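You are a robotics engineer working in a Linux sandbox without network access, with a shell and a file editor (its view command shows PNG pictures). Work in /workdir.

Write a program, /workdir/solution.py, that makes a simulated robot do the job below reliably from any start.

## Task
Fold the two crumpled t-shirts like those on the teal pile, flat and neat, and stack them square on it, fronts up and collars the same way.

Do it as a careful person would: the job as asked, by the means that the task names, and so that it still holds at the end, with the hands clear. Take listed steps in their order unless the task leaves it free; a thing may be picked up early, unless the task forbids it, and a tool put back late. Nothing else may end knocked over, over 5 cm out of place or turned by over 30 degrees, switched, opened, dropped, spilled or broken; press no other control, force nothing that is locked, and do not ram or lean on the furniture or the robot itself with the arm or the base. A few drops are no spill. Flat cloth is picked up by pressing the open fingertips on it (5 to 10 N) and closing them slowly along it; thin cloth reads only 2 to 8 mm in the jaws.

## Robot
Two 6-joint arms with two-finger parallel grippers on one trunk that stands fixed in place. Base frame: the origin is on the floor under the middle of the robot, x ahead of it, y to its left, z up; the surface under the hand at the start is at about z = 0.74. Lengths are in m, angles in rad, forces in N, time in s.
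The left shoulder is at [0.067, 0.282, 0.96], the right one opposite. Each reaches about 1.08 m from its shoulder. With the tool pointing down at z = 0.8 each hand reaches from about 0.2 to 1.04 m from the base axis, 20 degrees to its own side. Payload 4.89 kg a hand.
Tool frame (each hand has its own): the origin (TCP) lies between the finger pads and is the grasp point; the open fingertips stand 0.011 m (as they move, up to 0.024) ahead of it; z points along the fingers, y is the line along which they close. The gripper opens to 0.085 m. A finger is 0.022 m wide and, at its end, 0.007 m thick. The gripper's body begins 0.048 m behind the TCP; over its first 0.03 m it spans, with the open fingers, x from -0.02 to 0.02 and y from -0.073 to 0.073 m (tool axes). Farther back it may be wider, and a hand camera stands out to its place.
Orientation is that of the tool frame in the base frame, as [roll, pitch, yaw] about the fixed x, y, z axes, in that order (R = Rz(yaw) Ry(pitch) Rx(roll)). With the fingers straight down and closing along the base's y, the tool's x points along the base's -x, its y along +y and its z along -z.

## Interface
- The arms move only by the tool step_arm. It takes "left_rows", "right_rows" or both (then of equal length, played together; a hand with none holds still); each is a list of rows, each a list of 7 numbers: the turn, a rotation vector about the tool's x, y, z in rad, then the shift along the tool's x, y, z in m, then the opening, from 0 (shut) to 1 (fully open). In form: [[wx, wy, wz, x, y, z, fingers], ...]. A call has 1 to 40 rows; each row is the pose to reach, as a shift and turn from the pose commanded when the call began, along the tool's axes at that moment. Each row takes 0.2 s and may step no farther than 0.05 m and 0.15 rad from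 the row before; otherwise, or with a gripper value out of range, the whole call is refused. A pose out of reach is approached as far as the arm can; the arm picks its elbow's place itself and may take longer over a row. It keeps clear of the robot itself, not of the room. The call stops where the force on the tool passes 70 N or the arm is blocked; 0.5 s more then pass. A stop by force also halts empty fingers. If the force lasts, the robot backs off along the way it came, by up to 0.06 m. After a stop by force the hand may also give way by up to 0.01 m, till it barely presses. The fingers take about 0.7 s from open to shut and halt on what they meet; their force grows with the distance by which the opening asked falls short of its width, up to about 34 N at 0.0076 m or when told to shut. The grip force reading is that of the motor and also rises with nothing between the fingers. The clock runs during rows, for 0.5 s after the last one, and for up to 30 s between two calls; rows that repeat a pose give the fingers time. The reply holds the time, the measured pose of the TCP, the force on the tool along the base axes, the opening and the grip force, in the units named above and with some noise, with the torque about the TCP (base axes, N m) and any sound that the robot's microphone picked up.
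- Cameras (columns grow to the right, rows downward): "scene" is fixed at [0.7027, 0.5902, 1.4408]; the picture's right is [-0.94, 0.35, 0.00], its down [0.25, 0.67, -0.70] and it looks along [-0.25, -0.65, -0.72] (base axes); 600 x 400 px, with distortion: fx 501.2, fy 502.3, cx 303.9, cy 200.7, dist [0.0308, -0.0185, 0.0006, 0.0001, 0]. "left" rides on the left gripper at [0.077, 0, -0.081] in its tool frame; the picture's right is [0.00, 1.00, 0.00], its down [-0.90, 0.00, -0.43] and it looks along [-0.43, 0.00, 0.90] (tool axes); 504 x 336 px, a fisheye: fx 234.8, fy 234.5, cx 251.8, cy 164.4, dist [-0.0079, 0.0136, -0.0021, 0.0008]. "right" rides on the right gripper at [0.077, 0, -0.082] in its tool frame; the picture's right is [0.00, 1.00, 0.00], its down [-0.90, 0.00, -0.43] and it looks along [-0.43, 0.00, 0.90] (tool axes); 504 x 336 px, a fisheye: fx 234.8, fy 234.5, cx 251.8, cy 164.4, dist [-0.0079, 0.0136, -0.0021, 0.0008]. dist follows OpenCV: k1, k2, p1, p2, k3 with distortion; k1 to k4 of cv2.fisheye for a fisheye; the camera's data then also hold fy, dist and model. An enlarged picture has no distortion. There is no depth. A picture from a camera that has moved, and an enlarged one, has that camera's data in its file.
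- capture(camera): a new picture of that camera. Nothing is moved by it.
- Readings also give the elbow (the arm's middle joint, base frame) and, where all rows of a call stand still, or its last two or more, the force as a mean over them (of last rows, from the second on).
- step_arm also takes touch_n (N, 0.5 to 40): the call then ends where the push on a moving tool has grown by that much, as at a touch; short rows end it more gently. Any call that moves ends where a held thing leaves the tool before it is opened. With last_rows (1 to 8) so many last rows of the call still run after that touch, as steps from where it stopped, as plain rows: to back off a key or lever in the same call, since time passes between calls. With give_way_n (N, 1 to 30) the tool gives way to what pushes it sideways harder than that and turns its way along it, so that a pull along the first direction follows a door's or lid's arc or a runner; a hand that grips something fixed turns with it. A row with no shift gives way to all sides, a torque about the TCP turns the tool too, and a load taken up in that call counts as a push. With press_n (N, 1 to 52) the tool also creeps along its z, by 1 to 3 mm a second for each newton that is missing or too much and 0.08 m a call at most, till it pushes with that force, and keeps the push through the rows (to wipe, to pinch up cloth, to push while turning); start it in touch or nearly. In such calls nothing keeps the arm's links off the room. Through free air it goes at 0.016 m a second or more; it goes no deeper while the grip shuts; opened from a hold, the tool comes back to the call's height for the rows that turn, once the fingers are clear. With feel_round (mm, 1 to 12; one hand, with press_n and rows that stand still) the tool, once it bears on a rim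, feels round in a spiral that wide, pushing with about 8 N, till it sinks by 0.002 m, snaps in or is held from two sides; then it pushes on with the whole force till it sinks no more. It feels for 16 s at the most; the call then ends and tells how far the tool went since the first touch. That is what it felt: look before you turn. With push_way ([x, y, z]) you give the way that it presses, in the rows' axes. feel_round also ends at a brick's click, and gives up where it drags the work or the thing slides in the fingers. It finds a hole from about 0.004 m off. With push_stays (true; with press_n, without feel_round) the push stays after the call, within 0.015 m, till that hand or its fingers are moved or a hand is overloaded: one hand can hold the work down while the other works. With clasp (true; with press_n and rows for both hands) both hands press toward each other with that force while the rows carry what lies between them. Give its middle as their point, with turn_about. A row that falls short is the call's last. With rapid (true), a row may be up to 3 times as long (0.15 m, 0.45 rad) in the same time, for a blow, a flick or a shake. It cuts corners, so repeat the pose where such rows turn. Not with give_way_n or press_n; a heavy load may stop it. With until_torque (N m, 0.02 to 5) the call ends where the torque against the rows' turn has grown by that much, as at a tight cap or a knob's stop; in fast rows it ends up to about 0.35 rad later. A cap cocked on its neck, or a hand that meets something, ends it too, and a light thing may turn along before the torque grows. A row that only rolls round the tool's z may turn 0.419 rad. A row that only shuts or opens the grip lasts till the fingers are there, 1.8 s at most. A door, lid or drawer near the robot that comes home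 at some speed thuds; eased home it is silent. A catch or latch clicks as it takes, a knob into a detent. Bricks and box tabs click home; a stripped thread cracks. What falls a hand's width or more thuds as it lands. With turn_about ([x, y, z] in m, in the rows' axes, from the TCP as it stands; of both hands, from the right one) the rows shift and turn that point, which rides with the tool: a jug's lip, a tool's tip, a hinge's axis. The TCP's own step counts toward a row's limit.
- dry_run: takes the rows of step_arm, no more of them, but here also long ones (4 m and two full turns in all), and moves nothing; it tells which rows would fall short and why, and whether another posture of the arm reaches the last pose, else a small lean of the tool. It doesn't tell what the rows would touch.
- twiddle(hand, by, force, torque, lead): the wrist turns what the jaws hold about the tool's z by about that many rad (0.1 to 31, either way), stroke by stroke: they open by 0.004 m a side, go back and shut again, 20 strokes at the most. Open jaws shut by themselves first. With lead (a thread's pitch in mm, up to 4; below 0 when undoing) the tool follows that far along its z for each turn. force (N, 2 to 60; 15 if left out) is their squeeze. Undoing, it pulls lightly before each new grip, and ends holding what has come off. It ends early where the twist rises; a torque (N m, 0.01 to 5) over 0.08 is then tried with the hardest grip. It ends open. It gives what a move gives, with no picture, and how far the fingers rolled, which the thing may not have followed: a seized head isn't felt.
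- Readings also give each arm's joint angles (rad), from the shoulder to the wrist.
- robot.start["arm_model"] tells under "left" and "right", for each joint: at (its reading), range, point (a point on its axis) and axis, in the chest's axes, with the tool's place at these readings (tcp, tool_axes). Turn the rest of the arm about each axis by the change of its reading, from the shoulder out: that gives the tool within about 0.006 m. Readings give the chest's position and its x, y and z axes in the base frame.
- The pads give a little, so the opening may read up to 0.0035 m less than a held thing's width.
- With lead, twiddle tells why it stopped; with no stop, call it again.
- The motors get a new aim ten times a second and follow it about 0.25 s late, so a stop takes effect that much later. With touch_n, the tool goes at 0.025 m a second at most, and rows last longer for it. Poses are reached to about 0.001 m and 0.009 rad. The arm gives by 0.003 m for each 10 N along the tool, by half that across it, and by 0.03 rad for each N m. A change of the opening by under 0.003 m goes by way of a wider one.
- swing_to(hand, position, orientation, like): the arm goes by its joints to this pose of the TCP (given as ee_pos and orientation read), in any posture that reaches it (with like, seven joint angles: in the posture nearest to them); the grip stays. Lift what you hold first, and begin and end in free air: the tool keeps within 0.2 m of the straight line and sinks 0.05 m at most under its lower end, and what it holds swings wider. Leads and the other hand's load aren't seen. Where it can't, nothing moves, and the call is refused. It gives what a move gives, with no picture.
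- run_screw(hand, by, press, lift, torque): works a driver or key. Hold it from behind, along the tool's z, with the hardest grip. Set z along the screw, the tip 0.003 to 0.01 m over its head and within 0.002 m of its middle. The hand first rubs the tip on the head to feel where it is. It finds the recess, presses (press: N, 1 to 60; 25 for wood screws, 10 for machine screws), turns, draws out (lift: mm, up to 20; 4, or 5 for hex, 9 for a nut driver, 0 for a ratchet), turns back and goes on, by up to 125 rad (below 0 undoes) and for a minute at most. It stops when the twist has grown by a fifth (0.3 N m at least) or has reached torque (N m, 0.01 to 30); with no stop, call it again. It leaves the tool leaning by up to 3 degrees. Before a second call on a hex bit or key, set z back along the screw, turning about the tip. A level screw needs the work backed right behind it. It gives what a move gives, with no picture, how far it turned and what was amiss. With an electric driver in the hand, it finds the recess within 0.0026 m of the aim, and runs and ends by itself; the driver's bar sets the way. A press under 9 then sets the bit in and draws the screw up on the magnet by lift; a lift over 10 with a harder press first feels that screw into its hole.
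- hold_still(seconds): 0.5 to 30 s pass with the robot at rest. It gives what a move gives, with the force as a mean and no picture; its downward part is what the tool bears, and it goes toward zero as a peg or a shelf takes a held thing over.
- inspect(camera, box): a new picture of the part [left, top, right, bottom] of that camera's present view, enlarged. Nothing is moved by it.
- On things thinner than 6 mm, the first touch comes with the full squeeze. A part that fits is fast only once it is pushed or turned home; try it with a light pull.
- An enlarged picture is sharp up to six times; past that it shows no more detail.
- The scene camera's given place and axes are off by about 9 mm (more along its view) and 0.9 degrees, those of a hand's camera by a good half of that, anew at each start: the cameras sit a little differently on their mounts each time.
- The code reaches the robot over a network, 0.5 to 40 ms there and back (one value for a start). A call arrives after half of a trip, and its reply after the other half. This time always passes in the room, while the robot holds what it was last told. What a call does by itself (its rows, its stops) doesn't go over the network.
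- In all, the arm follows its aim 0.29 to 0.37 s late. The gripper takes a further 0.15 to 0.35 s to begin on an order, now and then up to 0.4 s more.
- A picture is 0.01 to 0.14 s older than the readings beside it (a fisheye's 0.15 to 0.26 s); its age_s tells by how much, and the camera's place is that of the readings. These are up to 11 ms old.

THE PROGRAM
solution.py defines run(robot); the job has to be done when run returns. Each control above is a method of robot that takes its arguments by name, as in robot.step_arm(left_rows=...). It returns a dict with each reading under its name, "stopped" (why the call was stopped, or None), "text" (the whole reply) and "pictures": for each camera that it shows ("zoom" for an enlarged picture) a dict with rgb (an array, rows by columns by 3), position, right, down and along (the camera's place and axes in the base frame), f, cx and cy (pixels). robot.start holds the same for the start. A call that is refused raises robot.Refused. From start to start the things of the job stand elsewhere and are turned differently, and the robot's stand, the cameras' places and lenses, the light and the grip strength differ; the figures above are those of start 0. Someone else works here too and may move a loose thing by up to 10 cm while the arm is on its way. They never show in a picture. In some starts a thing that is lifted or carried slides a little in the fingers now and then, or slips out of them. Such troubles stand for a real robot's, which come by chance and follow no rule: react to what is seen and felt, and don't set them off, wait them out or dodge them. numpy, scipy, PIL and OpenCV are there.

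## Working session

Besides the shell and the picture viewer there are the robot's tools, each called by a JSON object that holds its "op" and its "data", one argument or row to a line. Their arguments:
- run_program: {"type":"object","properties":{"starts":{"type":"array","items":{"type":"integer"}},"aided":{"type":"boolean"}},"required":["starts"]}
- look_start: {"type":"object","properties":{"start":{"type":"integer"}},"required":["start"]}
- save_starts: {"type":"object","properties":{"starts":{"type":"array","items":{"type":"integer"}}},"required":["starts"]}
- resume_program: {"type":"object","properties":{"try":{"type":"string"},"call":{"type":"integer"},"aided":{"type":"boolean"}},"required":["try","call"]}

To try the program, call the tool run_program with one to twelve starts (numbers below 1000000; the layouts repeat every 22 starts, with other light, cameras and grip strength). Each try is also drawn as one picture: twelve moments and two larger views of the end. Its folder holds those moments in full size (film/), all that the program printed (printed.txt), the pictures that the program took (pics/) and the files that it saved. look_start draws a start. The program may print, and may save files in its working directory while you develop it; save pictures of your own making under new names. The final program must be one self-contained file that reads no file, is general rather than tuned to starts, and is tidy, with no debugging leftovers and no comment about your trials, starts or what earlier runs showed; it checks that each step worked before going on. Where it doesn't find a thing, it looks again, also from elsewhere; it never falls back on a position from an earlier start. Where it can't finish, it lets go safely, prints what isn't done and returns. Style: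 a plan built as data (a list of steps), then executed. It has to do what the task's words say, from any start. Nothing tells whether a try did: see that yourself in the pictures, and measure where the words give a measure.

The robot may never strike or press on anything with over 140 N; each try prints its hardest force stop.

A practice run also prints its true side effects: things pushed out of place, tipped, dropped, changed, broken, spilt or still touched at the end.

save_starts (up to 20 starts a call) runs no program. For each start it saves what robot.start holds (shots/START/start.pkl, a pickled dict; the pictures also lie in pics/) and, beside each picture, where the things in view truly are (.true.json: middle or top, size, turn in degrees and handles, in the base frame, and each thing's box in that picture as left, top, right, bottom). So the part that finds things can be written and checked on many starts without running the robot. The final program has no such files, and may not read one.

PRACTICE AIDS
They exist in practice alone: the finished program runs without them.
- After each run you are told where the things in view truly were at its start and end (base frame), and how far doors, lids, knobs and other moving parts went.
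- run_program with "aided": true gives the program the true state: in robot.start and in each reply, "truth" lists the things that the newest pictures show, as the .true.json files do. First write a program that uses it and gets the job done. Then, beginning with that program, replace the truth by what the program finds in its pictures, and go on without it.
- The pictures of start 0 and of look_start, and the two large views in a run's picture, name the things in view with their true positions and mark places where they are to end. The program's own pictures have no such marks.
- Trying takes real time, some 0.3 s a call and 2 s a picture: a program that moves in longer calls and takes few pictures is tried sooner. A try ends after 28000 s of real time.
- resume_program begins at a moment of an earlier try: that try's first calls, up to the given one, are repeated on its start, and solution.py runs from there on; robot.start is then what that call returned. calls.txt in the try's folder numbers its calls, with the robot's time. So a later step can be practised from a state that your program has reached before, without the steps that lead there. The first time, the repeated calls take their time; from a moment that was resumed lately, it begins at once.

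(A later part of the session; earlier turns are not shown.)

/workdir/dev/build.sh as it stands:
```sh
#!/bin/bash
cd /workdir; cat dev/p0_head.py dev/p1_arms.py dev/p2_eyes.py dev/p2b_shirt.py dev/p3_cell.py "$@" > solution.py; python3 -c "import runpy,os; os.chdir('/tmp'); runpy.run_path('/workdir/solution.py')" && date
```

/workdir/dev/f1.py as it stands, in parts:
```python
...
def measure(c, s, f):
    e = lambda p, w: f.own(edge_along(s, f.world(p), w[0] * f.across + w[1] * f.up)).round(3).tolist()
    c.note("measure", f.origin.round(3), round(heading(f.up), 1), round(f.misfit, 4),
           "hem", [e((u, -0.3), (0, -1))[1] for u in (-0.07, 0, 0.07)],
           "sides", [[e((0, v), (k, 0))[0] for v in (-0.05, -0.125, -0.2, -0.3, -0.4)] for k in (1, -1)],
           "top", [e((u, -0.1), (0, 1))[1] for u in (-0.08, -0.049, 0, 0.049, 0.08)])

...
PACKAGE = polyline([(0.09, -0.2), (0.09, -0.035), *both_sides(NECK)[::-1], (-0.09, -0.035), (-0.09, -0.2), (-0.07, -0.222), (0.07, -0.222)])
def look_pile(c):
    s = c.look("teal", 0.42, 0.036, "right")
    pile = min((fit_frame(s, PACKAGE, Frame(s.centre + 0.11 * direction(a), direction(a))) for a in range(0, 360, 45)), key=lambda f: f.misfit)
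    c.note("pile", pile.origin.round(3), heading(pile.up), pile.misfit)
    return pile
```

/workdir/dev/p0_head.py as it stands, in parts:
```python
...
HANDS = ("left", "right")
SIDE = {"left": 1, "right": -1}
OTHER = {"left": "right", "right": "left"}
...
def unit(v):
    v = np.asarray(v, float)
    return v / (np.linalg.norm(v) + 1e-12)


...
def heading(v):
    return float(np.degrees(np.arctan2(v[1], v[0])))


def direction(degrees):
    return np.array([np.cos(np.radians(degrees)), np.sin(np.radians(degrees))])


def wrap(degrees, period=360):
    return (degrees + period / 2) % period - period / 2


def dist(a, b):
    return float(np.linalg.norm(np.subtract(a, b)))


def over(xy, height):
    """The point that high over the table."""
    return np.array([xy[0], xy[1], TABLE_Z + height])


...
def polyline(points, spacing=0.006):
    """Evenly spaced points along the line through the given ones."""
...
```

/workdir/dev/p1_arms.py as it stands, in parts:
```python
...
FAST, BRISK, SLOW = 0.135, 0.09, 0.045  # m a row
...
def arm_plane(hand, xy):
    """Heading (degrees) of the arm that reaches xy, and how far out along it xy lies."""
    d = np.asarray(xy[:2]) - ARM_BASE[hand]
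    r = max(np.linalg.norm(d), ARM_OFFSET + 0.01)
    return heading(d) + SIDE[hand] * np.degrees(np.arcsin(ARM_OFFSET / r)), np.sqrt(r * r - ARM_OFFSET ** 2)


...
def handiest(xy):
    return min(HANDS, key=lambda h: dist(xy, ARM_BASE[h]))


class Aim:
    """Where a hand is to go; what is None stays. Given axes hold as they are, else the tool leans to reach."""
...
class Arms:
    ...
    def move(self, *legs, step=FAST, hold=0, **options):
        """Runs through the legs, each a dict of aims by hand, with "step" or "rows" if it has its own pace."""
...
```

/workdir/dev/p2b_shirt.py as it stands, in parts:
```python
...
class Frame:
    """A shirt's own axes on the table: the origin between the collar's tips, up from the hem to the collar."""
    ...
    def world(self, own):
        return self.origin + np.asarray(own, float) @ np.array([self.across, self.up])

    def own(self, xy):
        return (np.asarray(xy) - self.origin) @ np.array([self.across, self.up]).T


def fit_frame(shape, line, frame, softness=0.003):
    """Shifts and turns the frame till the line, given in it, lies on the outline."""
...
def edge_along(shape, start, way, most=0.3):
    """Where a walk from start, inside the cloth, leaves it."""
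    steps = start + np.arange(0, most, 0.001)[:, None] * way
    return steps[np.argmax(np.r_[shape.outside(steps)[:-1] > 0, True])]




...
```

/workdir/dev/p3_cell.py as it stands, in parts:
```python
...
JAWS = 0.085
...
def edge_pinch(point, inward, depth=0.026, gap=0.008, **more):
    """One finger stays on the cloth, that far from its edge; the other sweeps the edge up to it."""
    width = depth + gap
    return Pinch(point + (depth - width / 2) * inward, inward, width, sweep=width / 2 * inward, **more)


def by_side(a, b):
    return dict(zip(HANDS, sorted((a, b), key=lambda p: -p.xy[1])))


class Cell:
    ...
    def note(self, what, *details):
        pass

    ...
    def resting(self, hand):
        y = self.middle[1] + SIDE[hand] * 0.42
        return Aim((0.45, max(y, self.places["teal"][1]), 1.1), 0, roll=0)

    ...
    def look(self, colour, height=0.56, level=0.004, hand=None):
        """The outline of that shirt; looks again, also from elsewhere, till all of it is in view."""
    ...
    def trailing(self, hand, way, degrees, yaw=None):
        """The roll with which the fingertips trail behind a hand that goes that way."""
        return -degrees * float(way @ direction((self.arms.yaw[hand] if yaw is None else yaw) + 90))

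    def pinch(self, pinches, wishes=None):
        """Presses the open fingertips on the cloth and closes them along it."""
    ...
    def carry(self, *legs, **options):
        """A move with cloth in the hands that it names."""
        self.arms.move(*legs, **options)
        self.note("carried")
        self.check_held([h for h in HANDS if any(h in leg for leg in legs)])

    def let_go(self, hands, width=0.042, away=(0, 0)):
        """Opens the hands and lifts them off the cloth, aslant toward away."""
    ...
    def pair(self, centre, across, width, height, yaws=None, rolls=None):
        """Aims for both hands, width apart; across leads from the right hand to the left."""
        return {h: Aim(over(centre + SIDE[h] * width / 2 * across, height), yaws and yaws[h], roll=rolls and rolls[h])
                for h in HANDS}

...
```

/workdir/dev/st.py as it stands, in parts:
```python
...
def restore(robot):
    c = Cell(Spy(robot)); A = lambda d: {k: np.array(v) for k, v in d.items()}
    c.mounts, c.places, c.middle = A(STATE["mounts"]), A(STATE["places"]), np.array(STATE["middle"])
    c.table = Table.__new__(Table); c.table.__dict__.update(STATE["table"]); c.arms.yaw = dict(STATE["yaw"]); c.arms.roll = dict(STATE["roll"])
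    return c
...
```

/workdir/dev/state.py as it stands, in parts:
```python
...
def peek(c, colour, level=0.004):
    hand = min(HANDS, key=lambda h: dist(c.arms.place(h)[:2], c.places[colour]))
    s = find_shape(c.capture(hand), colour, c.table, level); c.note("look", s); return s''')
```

```bash
cd /workdir; cat dev/e6.py dev/dbg.py; grep -n "def transport" -A60 dev/e5.py
```

```text
def lay_way(pinches, body, face_up):
    """The way to draw so that the shirt lands on its front; body leads from the held edge into the cloth."""
    body_near = perp(unit(pinches["left"].xy - pinches["right"].xy)) @ body > 0
    return -X if body_near == face_up else X

def hem_hold(c, colour, s, f, corners):
    along = unit(corners[1] - corners[0])
    ps = by_side(*[edge_pinch(edge_along(s, q + k * 0.024 * along + 0.03 * f.up, -f.up), f.up) for q, k in zip(corners, (1, -1))])
    way = lay_way(ps, f.up, print_area(s, f) > 0.0003)
    c.spread(colour, ps, 0.3, 0.42, way, (-0.2, 0.2), 30)

def shoulder_hold(c, colour, s, f, u=0.135, mode=""):
    ps = []
    for k in (1, -1):
        p = edge_along(s, f.world((k * u, -0.12)), f.up)
        ps.append(edge_pinch(p, -f.up, 0.028))
    ps = by_side(*ps)
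    way = lay_way(ps, -f.up, print_area(s, f) > 0.0004)
    drop = 0.42 + f.own(ps["left"].xy)[1] + 0.03
    width = c.hang(ps, 2 * u + 0.05, drop)
    c.note("scene", u, mode)
    start, end = c.middle - 0.19 * way, c.middle + (drop - 0.21) * way
    if mode == "drag": start, end = start + (0.11 if way[0] > 0 else 0.08) * way, end + (0.11 if way[0] > 0 else 0.08) * way
    rolls = {h: c.trailing(h, way, 30) for h in HANDS}
    P = lambda back, height, w=0, **kw: c.pair(end - back * way, Y, width - w, height, **kw)
    top = [c.pair(start, Y, width, drop + 0.03), {"rows": 2, "left": Aim()}]
    if mode == "inward":
        legs = top + [{"step": 0.07, **P(0.13, 0.13, rolls=rolls)}, {"step": 0.03, **P(0.03, 0.03, 0.09)}, {"step": 0.02, **P(0, 0.012)}]
    elif mode == "fling":
        legs = top + [{"step": 0.135, **P(0.02, 0.03, rolls=rolls)}, P(0, 0.012)]
    elif mode == "low":
        legs = top + [{"step": 0.07, **P(0.25, 0.1, rolls=rolls)}, {"step": 0.07, **P(0.14, 0.03)}, {"step": 0.05, **P(-0.03, 0.012)}]
    elif mode == "shake":
        legs = [{"step": 0.1, **c.pair(c.middle + k * 0.05 * X, Y, width, drop + 0.06), "rows": r} for k in (1, -1, 1, -1) for r in (1, 1)] + top + [{"step": 0.07, **P(0.04, 0.036, rolls=rolls)}, {"step": SLOW, **P(0, 0.012)}]
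    else:
        legs = top + [{"step": 0.07, **P(0.04, 0.036, rolls=rolls)}, {"step": SLOW, **P(0, 0.012)}]
    c.carry(*legs, step=BRISK)
    c.let_go(HANDS, 0.03, 0.03 * way); c.places[colour] = c.middle

def hem_drag(c, colour, s, f, corners, by=0.15):
    along = unit(corners[1] - corners[0])
    ps = by_side(*[edge_pinch(edge_along(s, q + k * 0.03 * along + 0.03 * f.up, -f.up), f.up) for q, k in zip(corners, (1, -1))])
    c.pinch(ps, {h: -SIDE[h] * 90 for h in HANDS})
    c.carry({h: Aim(over(p.xy + p.sweep - by * f.up, 0.012), roll=c.trailing(h, -f.up, 30)) for h, p in ps.items()}, step=SLOW)
    c.let_go(HANDS, 0.03, -0.03 * f.up)

def sleeve_lift(c, colour, s, f, inward):
    own = f.own(s.outline); ps = []
    for k in (1, -1):
        p = s.outline[np.argmax(np.where(own[:, 1] > -0.2, own @ unit([k, 0.45]), -9))]
        ps.append(edge_pinch(p, unit(-k * f.across - 0.6 * f.up), 0.026))
    ps = by_side(*ps); c.pinch(ps, {h: -SIDE[h] * 40 for h in HANDS})
    ends = {h: p.xy + p.sweep for h, p in ps.items()}; line = unit(ends["left"] - ends["right"]); w = dist(*ends.values()); mid = sum(ends.values()) / 2
    c.carry(c.pair(mid - 0.02 * f.up, line, w - 0.03, 0.085), {"rows": 2, "left": Aim()}, step=SLOW); c.note("scene", "lift")
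    c.carry(c.pair(mid - 0.02 * f.up, line, w - 0.01, 0.055), c.pair(mid - 0.01 * f.up, line, w - inward, 0.02), c.pair(mid, line, w + 0.01, 0.012), step=0.025)
    c.let_go(HANDS, 0.03)

def single(c, colour, s, point, inset=0.022):
    hand = handiest(point)
    c.pinch({hand: corner_pinch(point, s.inward(point), inset)}); c.lay_line(hand, colour)
    return c.middle + SIDE[hand] * 0.23 * Y

def run(robot):
    c = Cell(Spy(robot)); arms = c.arms
    key = int(round(robot.start["left_ee_pos"][0] * 1e4))
    colour, trials = VARIANT.get(min(VARIANT, key=lambda k: abs(k - key))); trials = list(trials)
    c.survey()
    other = "green" if colour == "orange" else "orange"
    h = "left" if other == "orange" else "right"
    park = np.array([c.table.near + 0.3, c.table.left - 0.14]) if h == "left" else c.places["teal"] + [0.33, -0.1]
    s = c.look(other, level=0.03)
    c.grab_heap(h, s, 0.025)
    c.carry({h: Aim(over(s.centre, 0.28))}, {h: Aim(over(park, 0.28))}, {h: Aim(over(park, 0.06))}, step=0.11)
    c.let_go([h], 0.07)
    held, lines, inset, follow = None, 0, 0.022, None
    while True:
        s = c.look(colour)
        collar = (find_collars(s) or [None])[0] if s.area > 0.06 else None
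        hem = find_hem(s) if s.area > 0.06 else None
        f = hem and fit_frame(s, body_line(), hem[0])
        c.note("see", collar and round(collar.misfit, 4), hem and (round(f.misfit, 4), [round(sleeve_cover(s, f, k), 2) for k in (1, -1)]))
        if arms.reading["time"] > 200 or not (trials or follow): break
        try:
            if follow and hem:
                c.tag, job, follow = follow, follow, None
                hem_drag(c, colour, s, *hem) if job == "hemdrag" else sleeve_lift(c, colour, s, f, 0.09 if job == "lift" else 0.0)
            elif collar and collar.misfit < (0.0047 if s.area < 0.11 else 0.007):
                u, mode, follow = trials.pop(0); c.tag = f"{u}{mode}"
                shoulder_hold(c, colour, s, collar, u, mode); held = None
            elif hem:
                c.tag = "hem"; hem_hold(c, colour, s, *hem); held = None
            elif held is not None and lines >= 2 and dist(*s.ends()) > 0.42:
                c.tag = "ends"; held = None
                c.spread(colour, by_side(*[corner_pinch(*s.tip(k * Y), inset) for k in (1, -1)]), 0.54, 0.36)
            else:
                c.tag = "line"; lines += 1
                if held is not None and lines % 4:
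                    point = s.tip(unit(s.centre - held))[0]
                elif s.area > 0.045:
                    point = max((s.tip(w)[0] for w in (X, -X)), key=lambda p: abs(p[0] - s.centre[0]))
                else:
                    point = s.outline[np.argmax(np.linalg.norm(s.outline - s.centre, axis=1))]
                held = None
                held = single(c, colour, s, point, inset)
            inset = 0.022
        except Setback as why:
            c.note("setback", why); inset += 0.008
            if max(arms.place(h)[2] for h in HANDS if arms.grip[h] < 0.01 or 1) > 0: c.let_go([h for h in HANDS if arms.grip[h] < 0.01] or ["left"])
A, B, C, F, L, S = (0.135, "", None), (0.16, "", None), (0.135, "inward", None), (0.14, "fling", None), (0.135, "low", None), (0.14, "shake", None)
D, E, E0 = (0.185, "drag", "hemdrag"), (0.135, "", "lift"), (0.14, "fling", "lift0")
VARIANT = {5401: ("orange", [E, D, C, F, L]), 5513: ("orange", [B, C, E0, D, L]), 5985: ("green", [S, B, D, E, C]),
           5004: ("green", [F, D, L, E]), 5887: ("green", [C, E, B, L, F]), 5296: ("orange", [L, E0, B, S, C])}
import time, pickle, sys
T0 = time.time()
class Spy:
    def __init__(self, robot):
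        self.__dict__.update(_r=robot, start=robot.start, Refused=robot.Refused, truth={}, calls=0)
    def __getattr__(self, k):
        f = getattr(self._r, k)
        def g(**kw):
            r = f(**kw); self.calls += 1
            if r.get("truth"): self.truth = {t["name"].split()[0]: t for t in r["truth"]}
            return r
        return g
CLOSE = ()
LOG = open("log.txt", "w")
def dbg_note(self, what, *details):
    a = self.arms; head = f"[c{self.robot.calls} {a.reading['time']:.0f}s/{time.time()-T0:.0f}] {what}"
    if what in ("look", "draw"):
        s = details[0]; dbg_note.n = getattr(dbg_note, "n", 0) + 1
        im = s.view.from_above(s.view.rgb, s.height).copy()
        if what == "look":
            pickle.dump({k: v for k, v in vars(self).items() if k in ("mounts", "middle", "places")} | {"table": vars(self.table), "yaw": a.yaw, "roll": a.roll}, open(f"c{dbg_note.n:02d}.pkl", "wb"))
            pickle.dump((s.view.hand, s.view.picture, self.mounts[s.view.hand], s.colour, self.robot.truth.get(s.colour), vars(self.table)), open(f"v{dbg_note.n:02d}.pkl", "wb"))
        im[np.rint(to_map(s.outline)[:, 1]).astype(int), np.rint(to_map(s.outline)[:, 0]).astype(int)] = (255, 0, 255)
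        t = self.robot.truth.get(s.colour); txt = ""
        if t and "neck" in t:
            for lab, q in zip(["h0", "h1", "s0", "s1", "n"], t["own_corners"] + [t["neck"]]):
                u = tuple(int(v) for v in to_map(q[:2])); cv2.circle(im, u, 2, (0, 0, 255), -1); cv2.putText(im, lab, (u[0] + 4, u[1]), 0, 0.5, (0, 0, 160), 1)
            txt = f"open {t['lies_open']} top {t['top_z']}"
        for k in details[1:]:
            cv2.polylines(im, [np.rint(to_map(k)).astype(np.int32)], True, (0, 200, 255), 1)
        u = np.clip(to_map(s.centre).astype(int), 160, (MAP_SIZE[1] - 160, MAP_SIZE[0] - 160))
        im = im[u[1] - 150:u[1] + 150, u[0] - 160:u[0] + 160].copy()
        cv2.putText(im, f"c{self.robot.calls} {getattr(self, 'tag', '')} {txt}", (2, 295), 0, 0.45, (200, 0, 0), 1)
        cv2.imwrite(f"o{dbg_note.n:02d}.png", im[:, :, ::-1])
        print(head, f"o{dbg_note.n:02d}", s.colour, s.centre.round(3), f"area {s.area:.4f} len {dist(*s.ends()):.3f}", s.whole, txt, t and t.get("own_corners"), t and t.get("neck"), file=LOG, flush=True)
    else:
        r = a.reading
        if what == "scene":
            dbg_note.k = getattr(dbg_note, "k", 0) + 1
            im = self.robot.capture(camera="scene")["pictures"]["scene"]["rgb"].copy()
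            cv2.putText(im, f"c{self.robot.calls} {details}", (2, 390), 0, 0.6, (255, 0, 0), 2)
            cv2.imwrite(f"k{dbg_note.k:02d}.png", im[:, :, ::-1])
        if what in CLOSE:
            for h in HANDS:
                if a.place(h)[2] < 0.86:
                    dbg_note.k = getattr(dbg_note, "k", 0) + 1
                    im = self.robot.capture(camera=h)["pictures"][h]["rgb"][70:336, 92:412].copy()
                    cv2.putText(im, f"c{self.robot.calls} {what} {h}", (2, 260), 0, 0.5, (255, 0, 0), 1)
                    cv2.imwrite(f"k{dbg_note.k:02d}.png", im[:, :, ::-1])
        print(head, *details, (r["stopped"] or "")[:70], *[f"|{h[0]} {np.round(a.place(h)-(0,0,TABLE_Z),3).tolist()} F{r[h+'_contact_force']} o{r[h+'_opening']}" for h in HANDS], file=LOG, flush=True)
Cell.note = dbg_note
70:def transport(c, colour, s, f, pile, top, V):
71-    arms = c.arms; h = "right"
72-    p = edge_pinch(edge_along(s, f.world((0, -0.09)), f.up), -f.up, V["grasp"], 0.012, height=0.008, force=V["force"], roll=V["roll"])
73-    swing = wrap(heading(pile.up) - heading(f.up))
74-    if abs(swing) > 150: swing = swing % 360
75-    c.pinch({h: p}, {h: 45 - swing / 2})
76-    held = f.own(p.xy + p.sweep); drop = 0.222 + held[1]
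77-    end, foot = pile.world(held), pile.world((held[0], -0.222))
78-    yaw = arms.yaw[h] + swing
79-    c.carry({h: Aim(over(f.world((held[0], held[1] - 0.25 * drop)), 0.6 * drop), roll=0)}, {h: Aim(over(f.world((held[0], -0.2)), drop + 0.03))},
80-            {h: Aim(over(f.world((held[0], -0.2)), drop + top + 0.05))},
81-            {"step": 0.07, h: Aim(over(foot + 0.01 * pile.up, drop + top + 0.04), yaw)}, {"rows": 2, h: Aim()}, step=SLOW)
82-    c.robot.capture(camera="scene"); c.capture("left")
83-    roll = c.trailing(h, pile.up, 30)
84-    c.carry({h: Aim(over(foot + 0.01 * pile.up, drop + top))},
85-            *[{h: Aim(over(foot + drop * np.sin(t) ** 1.3 * pile.up, top + 0.016 * np.sin(t) + drop * np.cos(t) ** 1.3), roll=roll * np.sin(t))} for t in np.radians(np.linspace(15, 89.99, 8))], step=SLOW)
86-    c.note("laid")
87-    c.let_go([h], 0.04, 0.04 * pile.up)
88-    c.places[colour] = pile.world((0, -0.11))
89-
90-def look_pile(c):
91-    s = c.look("teal", 0.42, 0.036, "right")
92-    pile = min((fit_frame(s, PACKAGE, Frame(s.centre + 0.11 * direction(a), direction(a))) for a in range(0, 360, 45)), key=lambda f: f.misfit)
93-    c.note("draw", s, pile.world(PACKAGE)); c.note("pile", pile.origin.round(3), heading(pile.up), pile.misfit)
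94-    return pile
95-
96-def run(robot):
97-    c = Cell(Spy(robot)); arms = c.arms
98-    key = int(round(robot.start["left_ee_pos"][0] * 1e4))
99-    V = dict(BASE, **VARIANT.get(min(VARIANT, key=lambda k: abs(k - key))))
100-    colour = V["colour"]
101-    c.survey(); c.note("variant", V)
102-    other = "green" if colour == "orange" else "orange"
103-    h = "left" if other == "orange" else "right"
104-    park = np.array([c.table.near + 0.3, c.table.left - 0.14]) if h == "left" else c.places["teal"] + [0.33, -0.1]
105-    s = c.look(other, level=0.03)
106-    c.grab_heap(h, s, 0.025)
107-    c.carry({h: Aim(over(s.centre, 0.28))}, {h: Aim(over(park, 0.28))}, {h: Aim(over(park, 0.06))}, step=0.11)
108-    c.let_go([h], 0.07)
109-    s, f = find_collar_state(c, colour)
110-    f = shoulder_hold(c, colour, s, f, V)
111-    s = c.look(colour); f = fit_body(s, (find_collars(s) + [f])[0], 0.16, 0.16); measure(c, s, f)
112-    side_fold(c, s, f, 1, V)
113-    s = c.look(colour); f = fit_body(s, f, FOLD_AT, 0.16); measure(c, s, f)
114-    side_fold(c, s, f, -1, V)
115-    s = c.look(colour); f = fit_body(s, f, FOLD_AT, FOLD_AT); measure(c, s, f)
116-    f = half_fold(c, s, f, V)
117-    pile = look_pile(c)
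118-    s = c.look(colour, 0.42, 0.014, "right"); f = fit_frame(s, PACKAGE, f)
119-    transport(c, colour, s, f, pile, 0.042, V)
120-    s = c.look(colour, 0.42, 0.056, "right")
121-BASE = dict(colour="green", u=0.115, depth=0.024, rise=0.8, over=0.0, grasp=0.035, force=8, roll=0)
122-VARIANT = {5401: dict(colour="orange"), 5513: dict(colour="orange", u=0.135, grasp=0.045, force=12), 5985: dict(u=0.095, depth=0.02, over=-0.02),
123-           5004: dict(u=0.135, depth=0.03, grasp=0.05, over=-0.01), 5887: dict(u=0.115, rise=1.0, grasp=0.025, over=-0.02), 5296: dict(colour="orange", u=0.15, grasp=0.04, roll=-15)}
```

```bash
cd /workdir; cat runs/009_start0/log.txt | cut -c1-260; cat dev/st.py dev/state.py dev/big.py dev/mont.py dev/mock.py dev/lib.py; python3 dev/big.py 2 130 009_start0/v01 009_start0/v02 009_start0/v03 009_start0/v04
```

```text
[c1 97s/1049] look o01 orange [0.6   0.079] area 0.1380 len 0.520 True open 0.95 top 0.762 [[0.374, -0.079, 0.746], [0.396, 0.223, 0.747], [0.72, 0.315, 0.742], [0.703, -0.159, 0.746]] [0.804, 0.075, 0.742]
[c1 97s/1049] measure [0.811 0.069] -1.6 0.0029 hem [-0.425, -0.425, -0.421] sides [[0.176, 0.24, 0.161, 0.152, 0.153], [-0.143, -0.225, -0.15, -0.153, -0.156]] top [-0.03, -0.014, -0.013, -0.003, -0.014]  |l [0.623, 0.088, 0.44] F[-0.2, 0.2, 0.0] o0.0853 |r [
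[c2 101s/1071] over {'left': (array([0.708, 0.311]), -2), 'right': (array([0.417, 0.224]), -2)}  |l [0.706, 0.313, 0.004] F[-0.1, -0.4, -0.2] o0.0377 |r [0.415, 0.225, 0.01] F[-1.1, 0.4, -0.2] o0.0326
[c3 103s/1115] pinched  |l [0.708, 0.293, 0.002] F[-0.5, 1.3, 6.9] o0.0023 |r [0.418, 0.208, 0.002] F[0.7, 1.5, 6.1] o0.0019
[c4 106s/1172] carried  |l [0.699, 0.027, 0.014] F[-0.3, 0.4, -0.4] o0.0023 |r [0.414, 0.127, 0.017] F[0.4, -0.1, -0.3] o0.0019
[c4 106s/1172] laid  |l [0.699, 0.027, 0.014] F[-0.3, 0.4, -0.4] o0.0023 |r [0.414, 0.127, 0.017] F[0.4, -0.1, -0.3] o0.0019
[c9 111s/1212] look o02 orange [0.593 0.037] area 0.1051 len 0.480 True open 0.73 top 0.766 [[0.373, -0.077, 0.746], [0.394, 0.115, 0.756], [0.704, 0.019, 0.751], [0.703, -0.159, 0.746]] [0.803, 0.075, 0.742]
[c9 111s/1212] measure [0.81  0.067] -2.1 0.0027 hem [-0.426, -0.424, -0.423] sides [[0.088, 0.091, 0.091, 0.093, 0.095], [-0.15, -0.221, -0.15, -0.154, -0.156]] top [-0.029, -0.014, -0.011, -0.002, -0.011]  |l [0.635, 0.097, 0.441] F[0.3, 0.5, -0.4] o0.0853 |
[c10 113s/1226] over {'right': (array([ 0.686, -0.149]), -2), 'left': (array([ 0.399, -0.064]), -2)}  |l [0.397, -0.066, 0.007] F[-0.3, 0.3, -0.3] o0.0316 |r [0.69, -0.151, 0.002] F[0.6, 0.2, -0.1] o0.0375
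[c11 116s/1282] pinched  |l [0.4, -0.049, 0.002] F[0.4, -0.2, 6.5] o0.0026 |r [0.688, -0.13, 0.002] F[0.6, -0.7, 5.9] o0.0037
[c12 119s/1338] carried  |l [0.403, 0.038, 0.016] F[-0.3, -0.4, -0.4] o0.0026 |r [0.694, 0.098, 0.014] F[-0.8, -0.1, 0.0] o0.0037
[c12 119s/1338] laid  |l [0.403, 0.038, 0.016] F[-0.3, -0.4, -0.4] o0.0026 |r [0.694, 0.098, 0.014] F[-0.8, -0.1, 0.0] o0.0037
[c17 125s/1381] look o03 orange [0.59  0.079] area 0.0720 len 0.451 True open 0.5 top 0.771 [[0.383, 0.055, 0.751], [0.393, 0.115, 0.756], [0.703, 0.021, 0.749], [0.699, 0.106, 0.77]] [0.803, 0.075, 0.742]
[c17 125s/1381] measure [0.812 0.072] -1.7 0.0022 hem [-0.429, -0.423, -0.423] sides [[0.084, 0.088, 0.087, 0.089, 0.092], [-0.081, -0.085, -0.085, -0.09, -0.091]] top [-0.033, -0.009, -0.01, -0.0, -0.013]  |l [0.629, 0.052, 0.439] F[0.4, 0.0, 0.5] o0.0855 |r 
[c18 128s/1411] over {'left': (array([0.403, 0.15 ]), -92), 'right': (array([0.391, 0.019]), 88)}  |l [0.397, 0.157, 0.009] F[-0.9, 0.2, 0.5] o0.0363 |r [0.391, 0.022, 0.013] F[0.5, 0.2, -0.5] o0.0366
[c19 131s/1456] pinched  |l [0.42, 0.149, 0.004] F[-2.2, 0.3, 7.8] o0.0072 |r [0.409, 0.019, 0.004] F[-2.2, 0.3, 5.2] o0.0032
[c20 135s/1530] carried  |l [0.766, 0.139, 0.022] F[0.4, 0.7, 0.8] o0.0063 |r [0.769, 0.005, 0.023] F[-0.3, 0.8, 0.4] o0.0032
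[c20 135s/1530] laid  |l [0.766, 0.139, 0.022] F[0.4, 0.7, 0.8] o0.0063 |r [0.769, 0.005, 0.023] F[-0.3, 0.8, 0.4] o0.0032
[c25 139s/1579] look o04 orange [0.698 0.074] area 0.0372 len 0.269 True open 0.26 top 0.778 [[0.802, 0.036, 0.749], [0.795, 0.1, 0.751], [0.705, 0.021, 0.748], [0.706, 0.108, 0.761]] [0.804, 0.075, 0.742]
[c25 139s/1579] scene  |l [0.45, 0.504, 0.361] F[-1.1, 0.1, 0.0] o0.0245 |r [0.701, 0.022, 0.312] F[-0.1, -0.4, 0.3] o0.0851
STATE = {'mounts': {'left': [-0.003775, -0.002097, 0.002571, 0.002154, -0.001102, 0.005837], 'right': [0.002376, 0.000391, 0.011106, -0.011125, 0.012057, 0.00596]}, 'middle': [0.568, 0.092221], 'places': {'teal': [0.477016, -0.337779], 'green': [0.677584, -0.061765], 'orange': [0.599672, 0.078856]}, 'table': {'near': 0.288, 'far': 0.982, 'left': 0.852}, 'yaw': {'left': 0, 'right': 0}, 'roll': {'left': 0, 'right': 0}}
def restore(robot):
    c = Cell(Spy(robot)); A = lambda d: {k: np.array(v) for k, v in d.items()}
    c.mounts, c.places, c.middle = A(STATE["mounts"]), A(STATE["places"]), np.array(STATE["middle"])
    c.table = Table.__new__(Table); c.table.__dict__.update(STATE["table"]); c.arms.yaw = dict(STATE["yaw"]); c.arms.roll = dict(STATE["roll"])
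    return c
def peek(c, colour, level=0.004):
    hand = min(HANDS, key=lambda h: dist(c.arms.place(h)[:2], c.places[colour]))
    s = find_shape(c.capture(hand), colour, c.table, level); c.note("look", s); return s
import sys,pickle,numpy as np
d=pickle.load(open(f'/workdir/runs/{sys.argv[1]}.pkl','rb'))
L=lambda v: {k:L(x) for k,x in v.items()} if isinstance(v,dict) else np.round(v,6).tolist()
print('STATE =',L(d))
print('''def restore(robot):
    c = Cell(Spy(robot)); A = lambda d: {k: np.array(v) for k, v in d.items()}
    c.mounts, c.places, c.middle = A(STATE["mounts"]), A(STATE["places"]), np.array(STATE["middle"])
    c.table = Table.__new__(Table); c.table.__dict__.update(STATE["table"]); c.arms.yaw = dict(STATE["yaw"]); c.arms.roll = dict(STATE["roll"])
    return c
def peek(c, colour, level=0.004):
    hand = min(HANDS, key=lambda h: dist(c.arms.place(h)[:2], c.places[colour]))
    s = find_shape(c.capture(hand), colour, c.table, level); c.note("look", s); return s''')
import sys; exec(open('/workdir/dev/lib.py').read())
# big.py cols half file...
cols,half=int(sys.argv[1]),float(sys.argv[2]); ims=[]
for f in sys.argv[3:]:
    s,t=load_shape('/workdir/runs/'+f+'.pkl'); im=aligned(s.view,s.centre,X,half,half/220,0.008)[:440,:440].copy()
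    im=np.clip(im*(200/np.percentile(im,70)),0,255).astype('u1'); cv2.putText(im,f,(3,14),0,0.5,(0,0,200),1); ims.append(im)
ims+=[ims[0]*0]*(-len(ims)%cols)
cv2.imwrite('/workdir/m.png',np.vstack([np.hstack(ims[i:i+cols]) for i in range(0,len(ims),cols)])[:,:,::-1])
import sys
from PIL import Image, ImageDraw
import os
def mont(files, out, cols=3, w=504):
    ims=[Image.open(f).convert('RGB') for f in files]
    ims=[im.resize((w,int(im.height*w/im.width))) if im.width!=w else im for im in ims]
    rows=[ims[i:i+cols] for i in range(0,len(ims),cols)]
    H=sum(max(i.height for i in r) for r in rows)
    W=Image.new('RGB',(w*min(cols,len(ims)),H)); y=0;k=0
    d=ImageDraw.Draw(W)
    for r in rows:
        for j,im in enumerate(r):
            W.paste(im,(j*w,y)); t=os.path.basename(files[k]); d.rectangle([j*w,y,j*w+7*len(t),y+12],fill=(0,0,0)); d.text((j*w+2,y),t,fill=(255,255,0)); k+=1
        y+=max(i.height for i in r)
    W.save(out)
if __name__=='__main__':
    mont(sys.argv[4:],sys.argv[1],int(sys.argv[2]),int(sys.argv[3]))
"""Kinematic stand-in: replays the survey pictures of a recorded run, then renders a still table."""
import sys, os, glob, json, pickle, runpy, numpy as np, cv2
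from scipy.spatial.transform import Rotation as Rot
sys.path.insert(0, '/workdir/dev')
from vis import load, ortho
class Refused(Exception): pass
class Mock:
    Refused = Refused
    def __init__(s, n):
        s.start = pickle.load(open(f'/workdir/shots/{n}/start.pkl', 'rb'))
        s.r = {k: v for k, v in s.start.items() if k != 'pictures'}
        fs = [f for f in sorted(glob.glob(f'/workdir/runs/005_start{n}/pics/*.png')) if '000_' not in f]
        s.queue = [load(f) for f in fs]; s.t = 0
        s.B = (0.0, 1.4, -1.0, 1.2)
        s.tex = ortho(s.queue[1], *s.B, 0.75)
        f = s.tex.astype(float) + 1; s.tex[(f.max(2) < 1.6 * f.min(2)) | (f.max(2) < 45)] = (215, 210, 205)
        s.calls = []
    def step_arm(s, left_rows=None, right_rows=None, rapid=False, **kw):
        assert not (rapid and ('press_n' in kw or 'give_way_n' in kw))
        if left_rows and right_rows: assert len(left_rows) == len(right_rows)
        for h, rows in (('left', left_rows), ('right', right_rows)):
            if not rows: continue
            assert 1 <= len(rows) <= 40
            json.dumps(rows)
            R = np.array([[0] * 7] + rows, float)
            k = 3 if rapid else 1
            assert np.linalg.norm(np.diff(R[:, 3:6], axis=0), axis=1).max() <= 0.05 * k + 1e-9, 'shift'
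            q = Rot.from_rotvec(R[:, :3]); assert (q[:-1].inv() * q[1:]).magnitude().max() <= 0.15 * k, 'turn'
            assert (0 <= R[:, 6]).all() and (R[:, 6] <= 1).all()
            A = Rot.from_euler('xyz', s.r[h + '_orientation'])
            s.r[h + '_ee_pos'] = (s.r[h + '_ee_pos'] + A.apply(R[-1, 3:6])).round(4).tolist()
            s.r[h + '_orientation'] = (A * q[-1]).as_euler('xyz').round(3).tolist()
            s.r[h + '_opening'] = max(0.004, R[-1, 6] * 0.085); n = len(rows)
        s.t += 0.2 * n + 0.5; s.r['time'] = s.t
        return dict(s.r)
    def paint(s, outline, colour):
        im = s.tex; f = im.astype(float) + 1
        im[(f[..., 2] < 0.7 * np.maximum(f[..., 0], f[..., 1]))] = (215, 210, 205)
        o = np.asarray(outline); px = np.c_[(s.B[3] - o[:, 1]) / 0.002, (s.B[1] - o[:, 0]) / 0.002]
        cv2.fillPoly(im, [np.rint(px * 16).astype(np.int32)], (200, 110, 40) if colour == 'orange' else (80, 130, 50), shift=4)
    def hold_still(s, seconds): s.t += seconds; s.r['time'] = s.t; return dict(s.r)
    def capture(s, camera):
        if camera == 'scene': return {'pictures': {'scene': s.start['pictures']['scene']}}
        if s.queue: return {'pictures': {camera: s.queue.pop(0)}}
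        p = dict(s.start['pictures'][camera]); A0 = Rot.from_euler('xyz', s.start[camera + '_orientation']); A = Rot.from_euler('xyz', s.r[camera + '_orientation'])
        D = A * A0.inv()
        p['position'] = s.r[camera + '_ee_pos'] + D.apply(p['position'] - np.array(s.start[camera + '_ee_pos']))
        for k in ('right', 'down', 'along'): p[k] = D.apply(p[k])
        v, u = np.mgrid[:336, :504]; x, y = (u - p['cx']) / p['f'], (v - p['cy']) / p['fy']; th = np.hypot(x, y) + 1e-9
        d = (np.sin(th) * x / th)[..., None] * p['right'] + (np.sin(th) * y / th)[..., None] * p['down'] + np.cos(th)[..., None] * p['along']
        W = p['position'] + d * ((0.745 - p['position'][2]) / np.minimum(d[..., 2], -1e-3))[..., None]
        p['rgb'] = cv2.remap(s.tex, ((s.B[3] - W[..., 1]) / 0.002).astype('f4'), ((s.B[1] - W[..., 0]) / 0.002).astype('f4'), cv2.INTER_LINEAR)
        return {'pictures': {camera: p}}
    def inspect(s, camera, box): return {'pictures': {'zoom': s.capture(camera)['pictures'][camera]}}
if __name__ == '__main__':
    os.makedirs('/tmp/mock', exist_ok=True); os.chdir('/tmp/mock')
    for f in glob.glob('*'): os.remove(f)
    m = Mock(int(sys.argv[1])); runpy.run_path('/workdir/solution.py')['run'](m); print('mock time', round(m.t))
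import sys,glob,json,time,pickle,os
for _f in sorted(glob.glob('/workdir/dev/p[0-9]*.py')): exec(compile(open(_f).read(),_f,'exec'))
np.set_printoptions(precision=3,suppress=True,linewidth=170)
def load_view(f):
    hand,pic,mount,colour,truth,table=pickle.load(open(f,'rb'))
    T=Table.__new__(Table); T.__dict__.update(table)
    return View(hand,pic,mount),colour,truth,T
def load_shape(f,level=0.004):
    v,c,t,T=load_view(f); return find_shape(v,c,T,level),t
def aligned(v,origin,up,half=0.3,res=0.001,h=0.004):
    right=-perp(up); a=np.arange(-half,half,res)
    P=origin+a[None,:,None]*right-a[:,None,None]*up
    u,w=v.project(np.dstack([P,np.full(P.shape[:2],TABLE_Z+h)]))
    return cv2.remap(v.rgb,u.astype('f4'),w.astype('f4'),cv2.INTER_CUBIC)/workdir/dev/big.py:6: RuntimeWarning: divide by zero encountered in scalar divide
  im=np.clip(im*(200/np.percentile(im,70)),0,255).astype('u1'); cv2.putText(im,f,(3,14),0,0.5,(0,0,200),1); ims.append(im)
/workdir/dev/big.py:6: RuntimeWarning: invalid value encountered in multiply
  im=np.clip(im*(200/np.percentile(im,70)),0,255).astype('u1'); cv2.putText(im,f,(3,14),0,0.5,(0,0,200),1); ims.append(im)
/workdir/dev/big.py:6: RuntimeWarning: invalid value encountered in cast
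  im=np.clip(im*(200/np.percentile(im,70)),0,255).astype('u1'); cv2.putText(im,f,(3,14),0,0.5,(0,0,200),1); ims.append(im)
```

View /workdir/runs/009_start0/film.png

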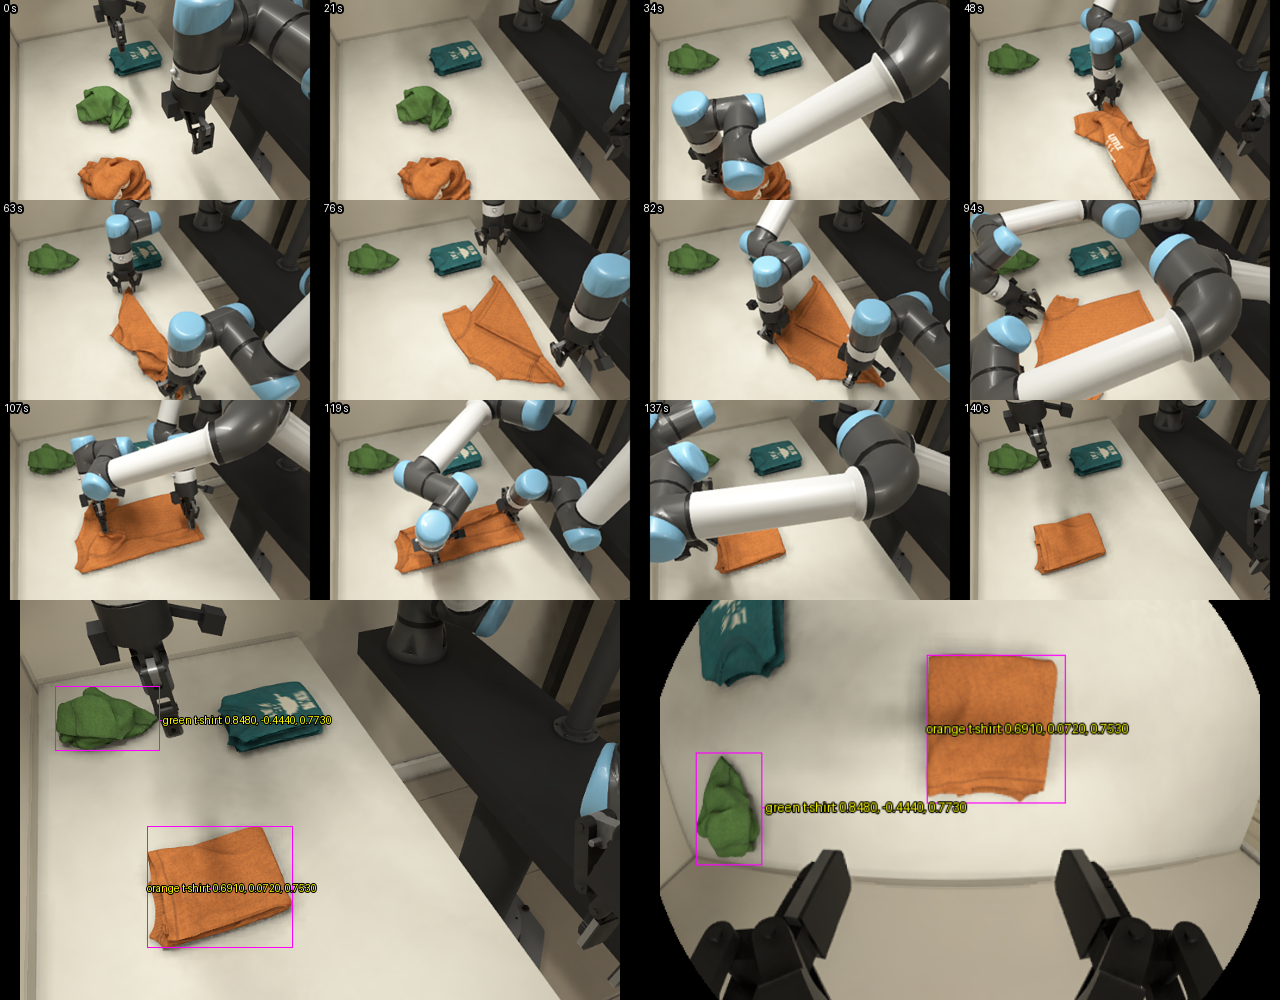

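View /workdir/m.png

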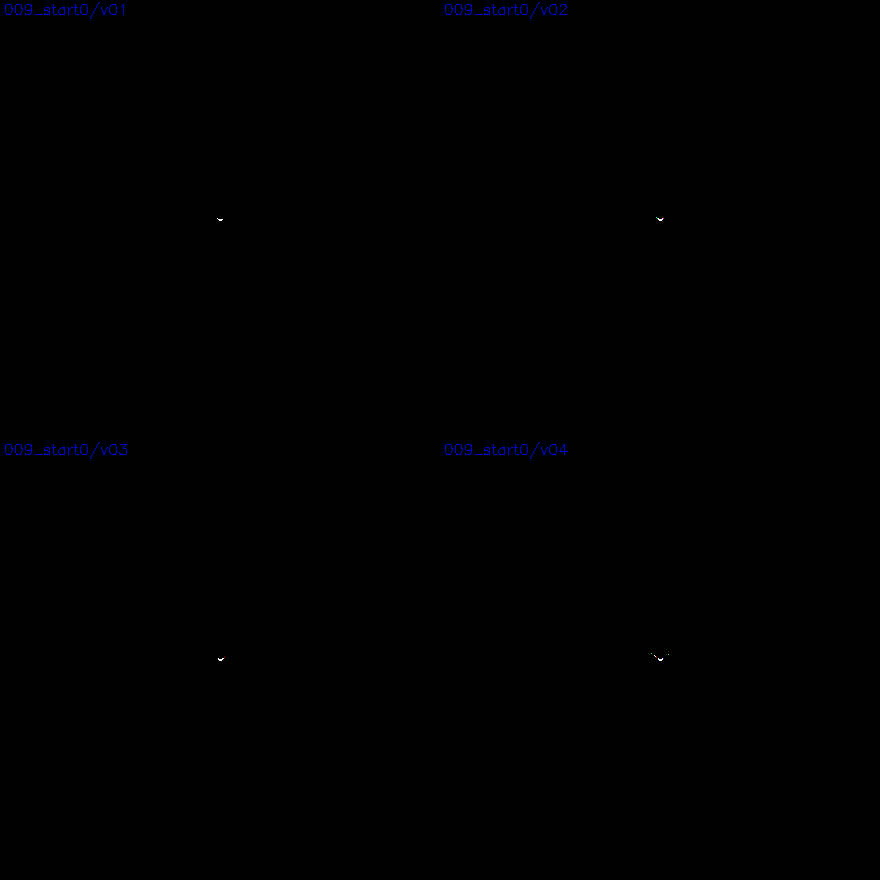

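```bash
cd /workdir; python3 dev/big.py 2 0.26 009_start0/v01 009_start0/v02 009_start0/v03 009_start0/v04; cp m.png m2.png; cat runs/009_start0/printed.txt | tail -20; cat runs/009_start0/calls.txt | tail -32 | cut -c1-150
```

```text
45 86.2 s step_arm
46 88.4 s step_arm
47 88.4 s capture
48 92.1 s step_arm
49 94.1 s step_arm
50 97.2 s step_arm
51 97.2 s capture
52 100.7 s step_arm
53 103.4 s step_arm
54 106.5 s step_arm
55 106.5 s capture
56 106.5 s capture
57 108.7 s step_arm
58 110.6 s step_arm
59 110.6 s capture
60 113.1 s step_arm
61 116.5 s step_arm
62 119.2 s step_arm
63 119.2 s capture
64 119.2 s capture
65 122.3 s step_arm
66 124.7 s step_arm
67 124.7 s capture
68 128.3 s step_arm
69 131.0 s step_arm
70 134.9 s step_arm
71 134.9 s capture
72 134.9 s capture
73 137.1 s step_arm
74 139.3 s step_arm
75 139.3 s capture
76 139.6 s capture
```

View /workdir/m2.png

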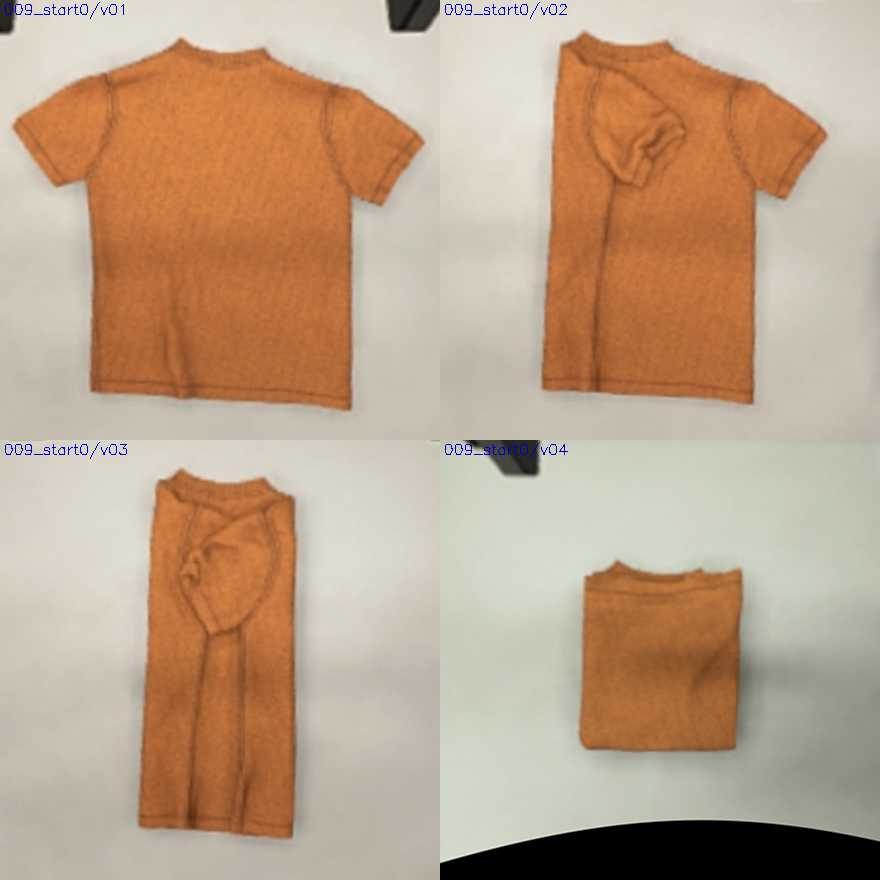

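```bash
cd /workdir; python3 dev/state.py 009_start0/c04 > dev/st.py; cat > dev/f2.py <<'EOF'
def fit_package(s, f):
    return fit_frame(s, np.vstack([polyline([(k * 0.09, -0.05), (k * 0.09, -0.2)]) for k in (1, -1)] + [polyline([(-0.07, -0.222), (0.07, -0.222)])]), f)

def spin(c, centre, to, degrees, force=4, width=0.07):
    arms = c.arms; h = handiest(centre)
    yaw = arm_plane(h, centre)[0] - degrees / 2
    arms.move({h: Aim(over(centre, 0.11), yaw, width / JAWS, roll=0), OTHER[h]: c.resting(OTHER[h])},
              {"step": SLOW, h: Aim(over(centre, 0.006))}, hold=1)
    c.note("over")
    arms.move({"rows": 4, h: Aim()}, {h: Aim(over(to, 0.006), yaw + degrees)}, step=SLOW, hold=1, press_n=force)
    c.note("spun")
    arms.move({"step": SLOW, h: Aim(over(to, 0.04))}, {h: Aim(over(to, 0.12))})

def transport(c, colour, s, f, pile, top, V):
    arms = c.arms
    sign = 1 if V["end"] == "fold" else -1     # inward, along up
    edges = [edge_along(s, f.world((k * V["u"], -0.12)), -sign * f.up) for k in (1, -1)]
    ps = by_side(*[edge_pinch(p, sign * f.up, V["depth"], 0.012, height=0.005, force=V["force"]) for p in edges])
    c.pinch(ps, {h: -SIDE[h] * 90 for h in HANDS})
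    ends = {h: p.xy + p.sweep for h, p in ps.items()}
    mid, width, line = sum(ends.values()) / 2, dist(*ends.values()), unit(ends["left"] - ends["right"])
    held = f.own(mid); drop = -held[1] if sign > 0 else 0.222 + held[1]
    inward = sign * f.up
    c.carry(*[c.pair(mid + drop * (1 - np.cos(t)) * inward, line, width, 0.01 + drop * np.sin(t)) for t in np.radians([15, 30, 45, 60, 75])],
            c.pair(mid + 0.9 * drop * inward, line, width, drop + top + 0.06), step=SLOW)
    c.note("scene", "hanging")
    way = -sign * pile.up
    end = pile.world((-held[0], held[1])) + V["beyond"] * way
    foot = end - (drop + V["drag"]) * way
    swing = wrap(heading(pile.across) - heading(line))
    yaws = {h: arms.yaw[h] + swing for h in HANDS}
    P = lambda xy, z, **kw: c.pair(xy, pile.across, width, z, **kw)
    c.carry({"step": 0.06, **P(foot, drop + top + 0.05, yaws=yaws)}, {"rows": 3, "left": Aim()}, step=SLOW)
    c.note("scene", "over pile")
    rolls = lambda share: {h: c.trailing(h, way, V["tilt"] * share) for h in HANDS}
    c.carry(P(foot, drop + top + 0.012),
            *[P(foot + (drop + V["drag"]) * np.sin(t) ** V["bow"] * way, top + 0.012 + drop * np.cos(t) ** V["bow"], rolls=rolls(np.sin(t)))
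              for t in np.radians(np.linspace(12, 89.99, 9))], step=SLOW)
    c.note("laid")
    c.let_go(HANDS, V["open"], 0.03 * way)
    c.places[colour] = pile.world((0, -0.11))

def report(c, colour, pile, level):
    s = c.look(colour, 0.36, level, "right"); c.note("draw", s, pile.world(PACKAGE)); measure(c, s, pile); c.note("scene")
    return s
EOF
cat > dev/e8.py <<'EOF'
CLOSE = ("laid",)
def run(robot):
    c = restore(robot); colour = "orange"
    V = dict(end="fold", u=0.062, depth=0.03, force=8, beyond=0.0, drag=0.015, tilt=30, bow=1.2, open=0.036)
    s = peek(c, colour, 0.014); f = fit_package(s, Frame((0.812, 0.072), direction(-1.7))); measure(c, s, f)
    centre = f.world((0, -0.115)); to = c.middle.copy()
    spin(c, centre, to, 180)
    c.places[colour] = to
    s = c.look(colour, 0.42, 0.014, "left"); f = fit_package(s, Frame(to - 0.115 * f.up, -f.up)); measure(c, s, f)
    pile = look_pile(c)
    transport(c, colour, s, f, pile, 0.042, V)
    report(c, colour, pile, 0.056)
EOF
sed -i 's/e((u, -0.3), (0, -1))/e((u, -0.15), (0, -1))/' dev/f1.py
dev/build.sh dev/dbg.py dev/st.py dev/f1.py dev/f2.py dev/e8.py; cat /tmp/h.py
```

```text
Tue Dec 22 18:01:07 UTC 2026
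import sys,os,glob; sys.path.insert(0,'/workdir/dev')
from mock import Mock
os.chdir('/tmp/mock'); [os.remove(f) for f in glob.glob('*')]
exec(open('/workdir/solution.py').read())
m=Mock(int(sys.argv[1])); col='orange' if sys.argv[1]=='0' else 'green'
half=np.array([*NECK,SHOULDER,CUFF_TOP,CUFF_LOW,ARMPIT,HEM_CORNER])
o=Cell.lay_line; n=[0]
def ll(c,*a):
    o(c,*a); n[0]+=1
    if n[0]==2: m.paint(Frame(c.middle+0.2*direction(float(sys.argv[2])),direction(float(sys.argv[2]))).world(both_sides(half if len(sys.argv)<4 else half[4:])),col)
Cell.lay_line=ll
run(m)
```

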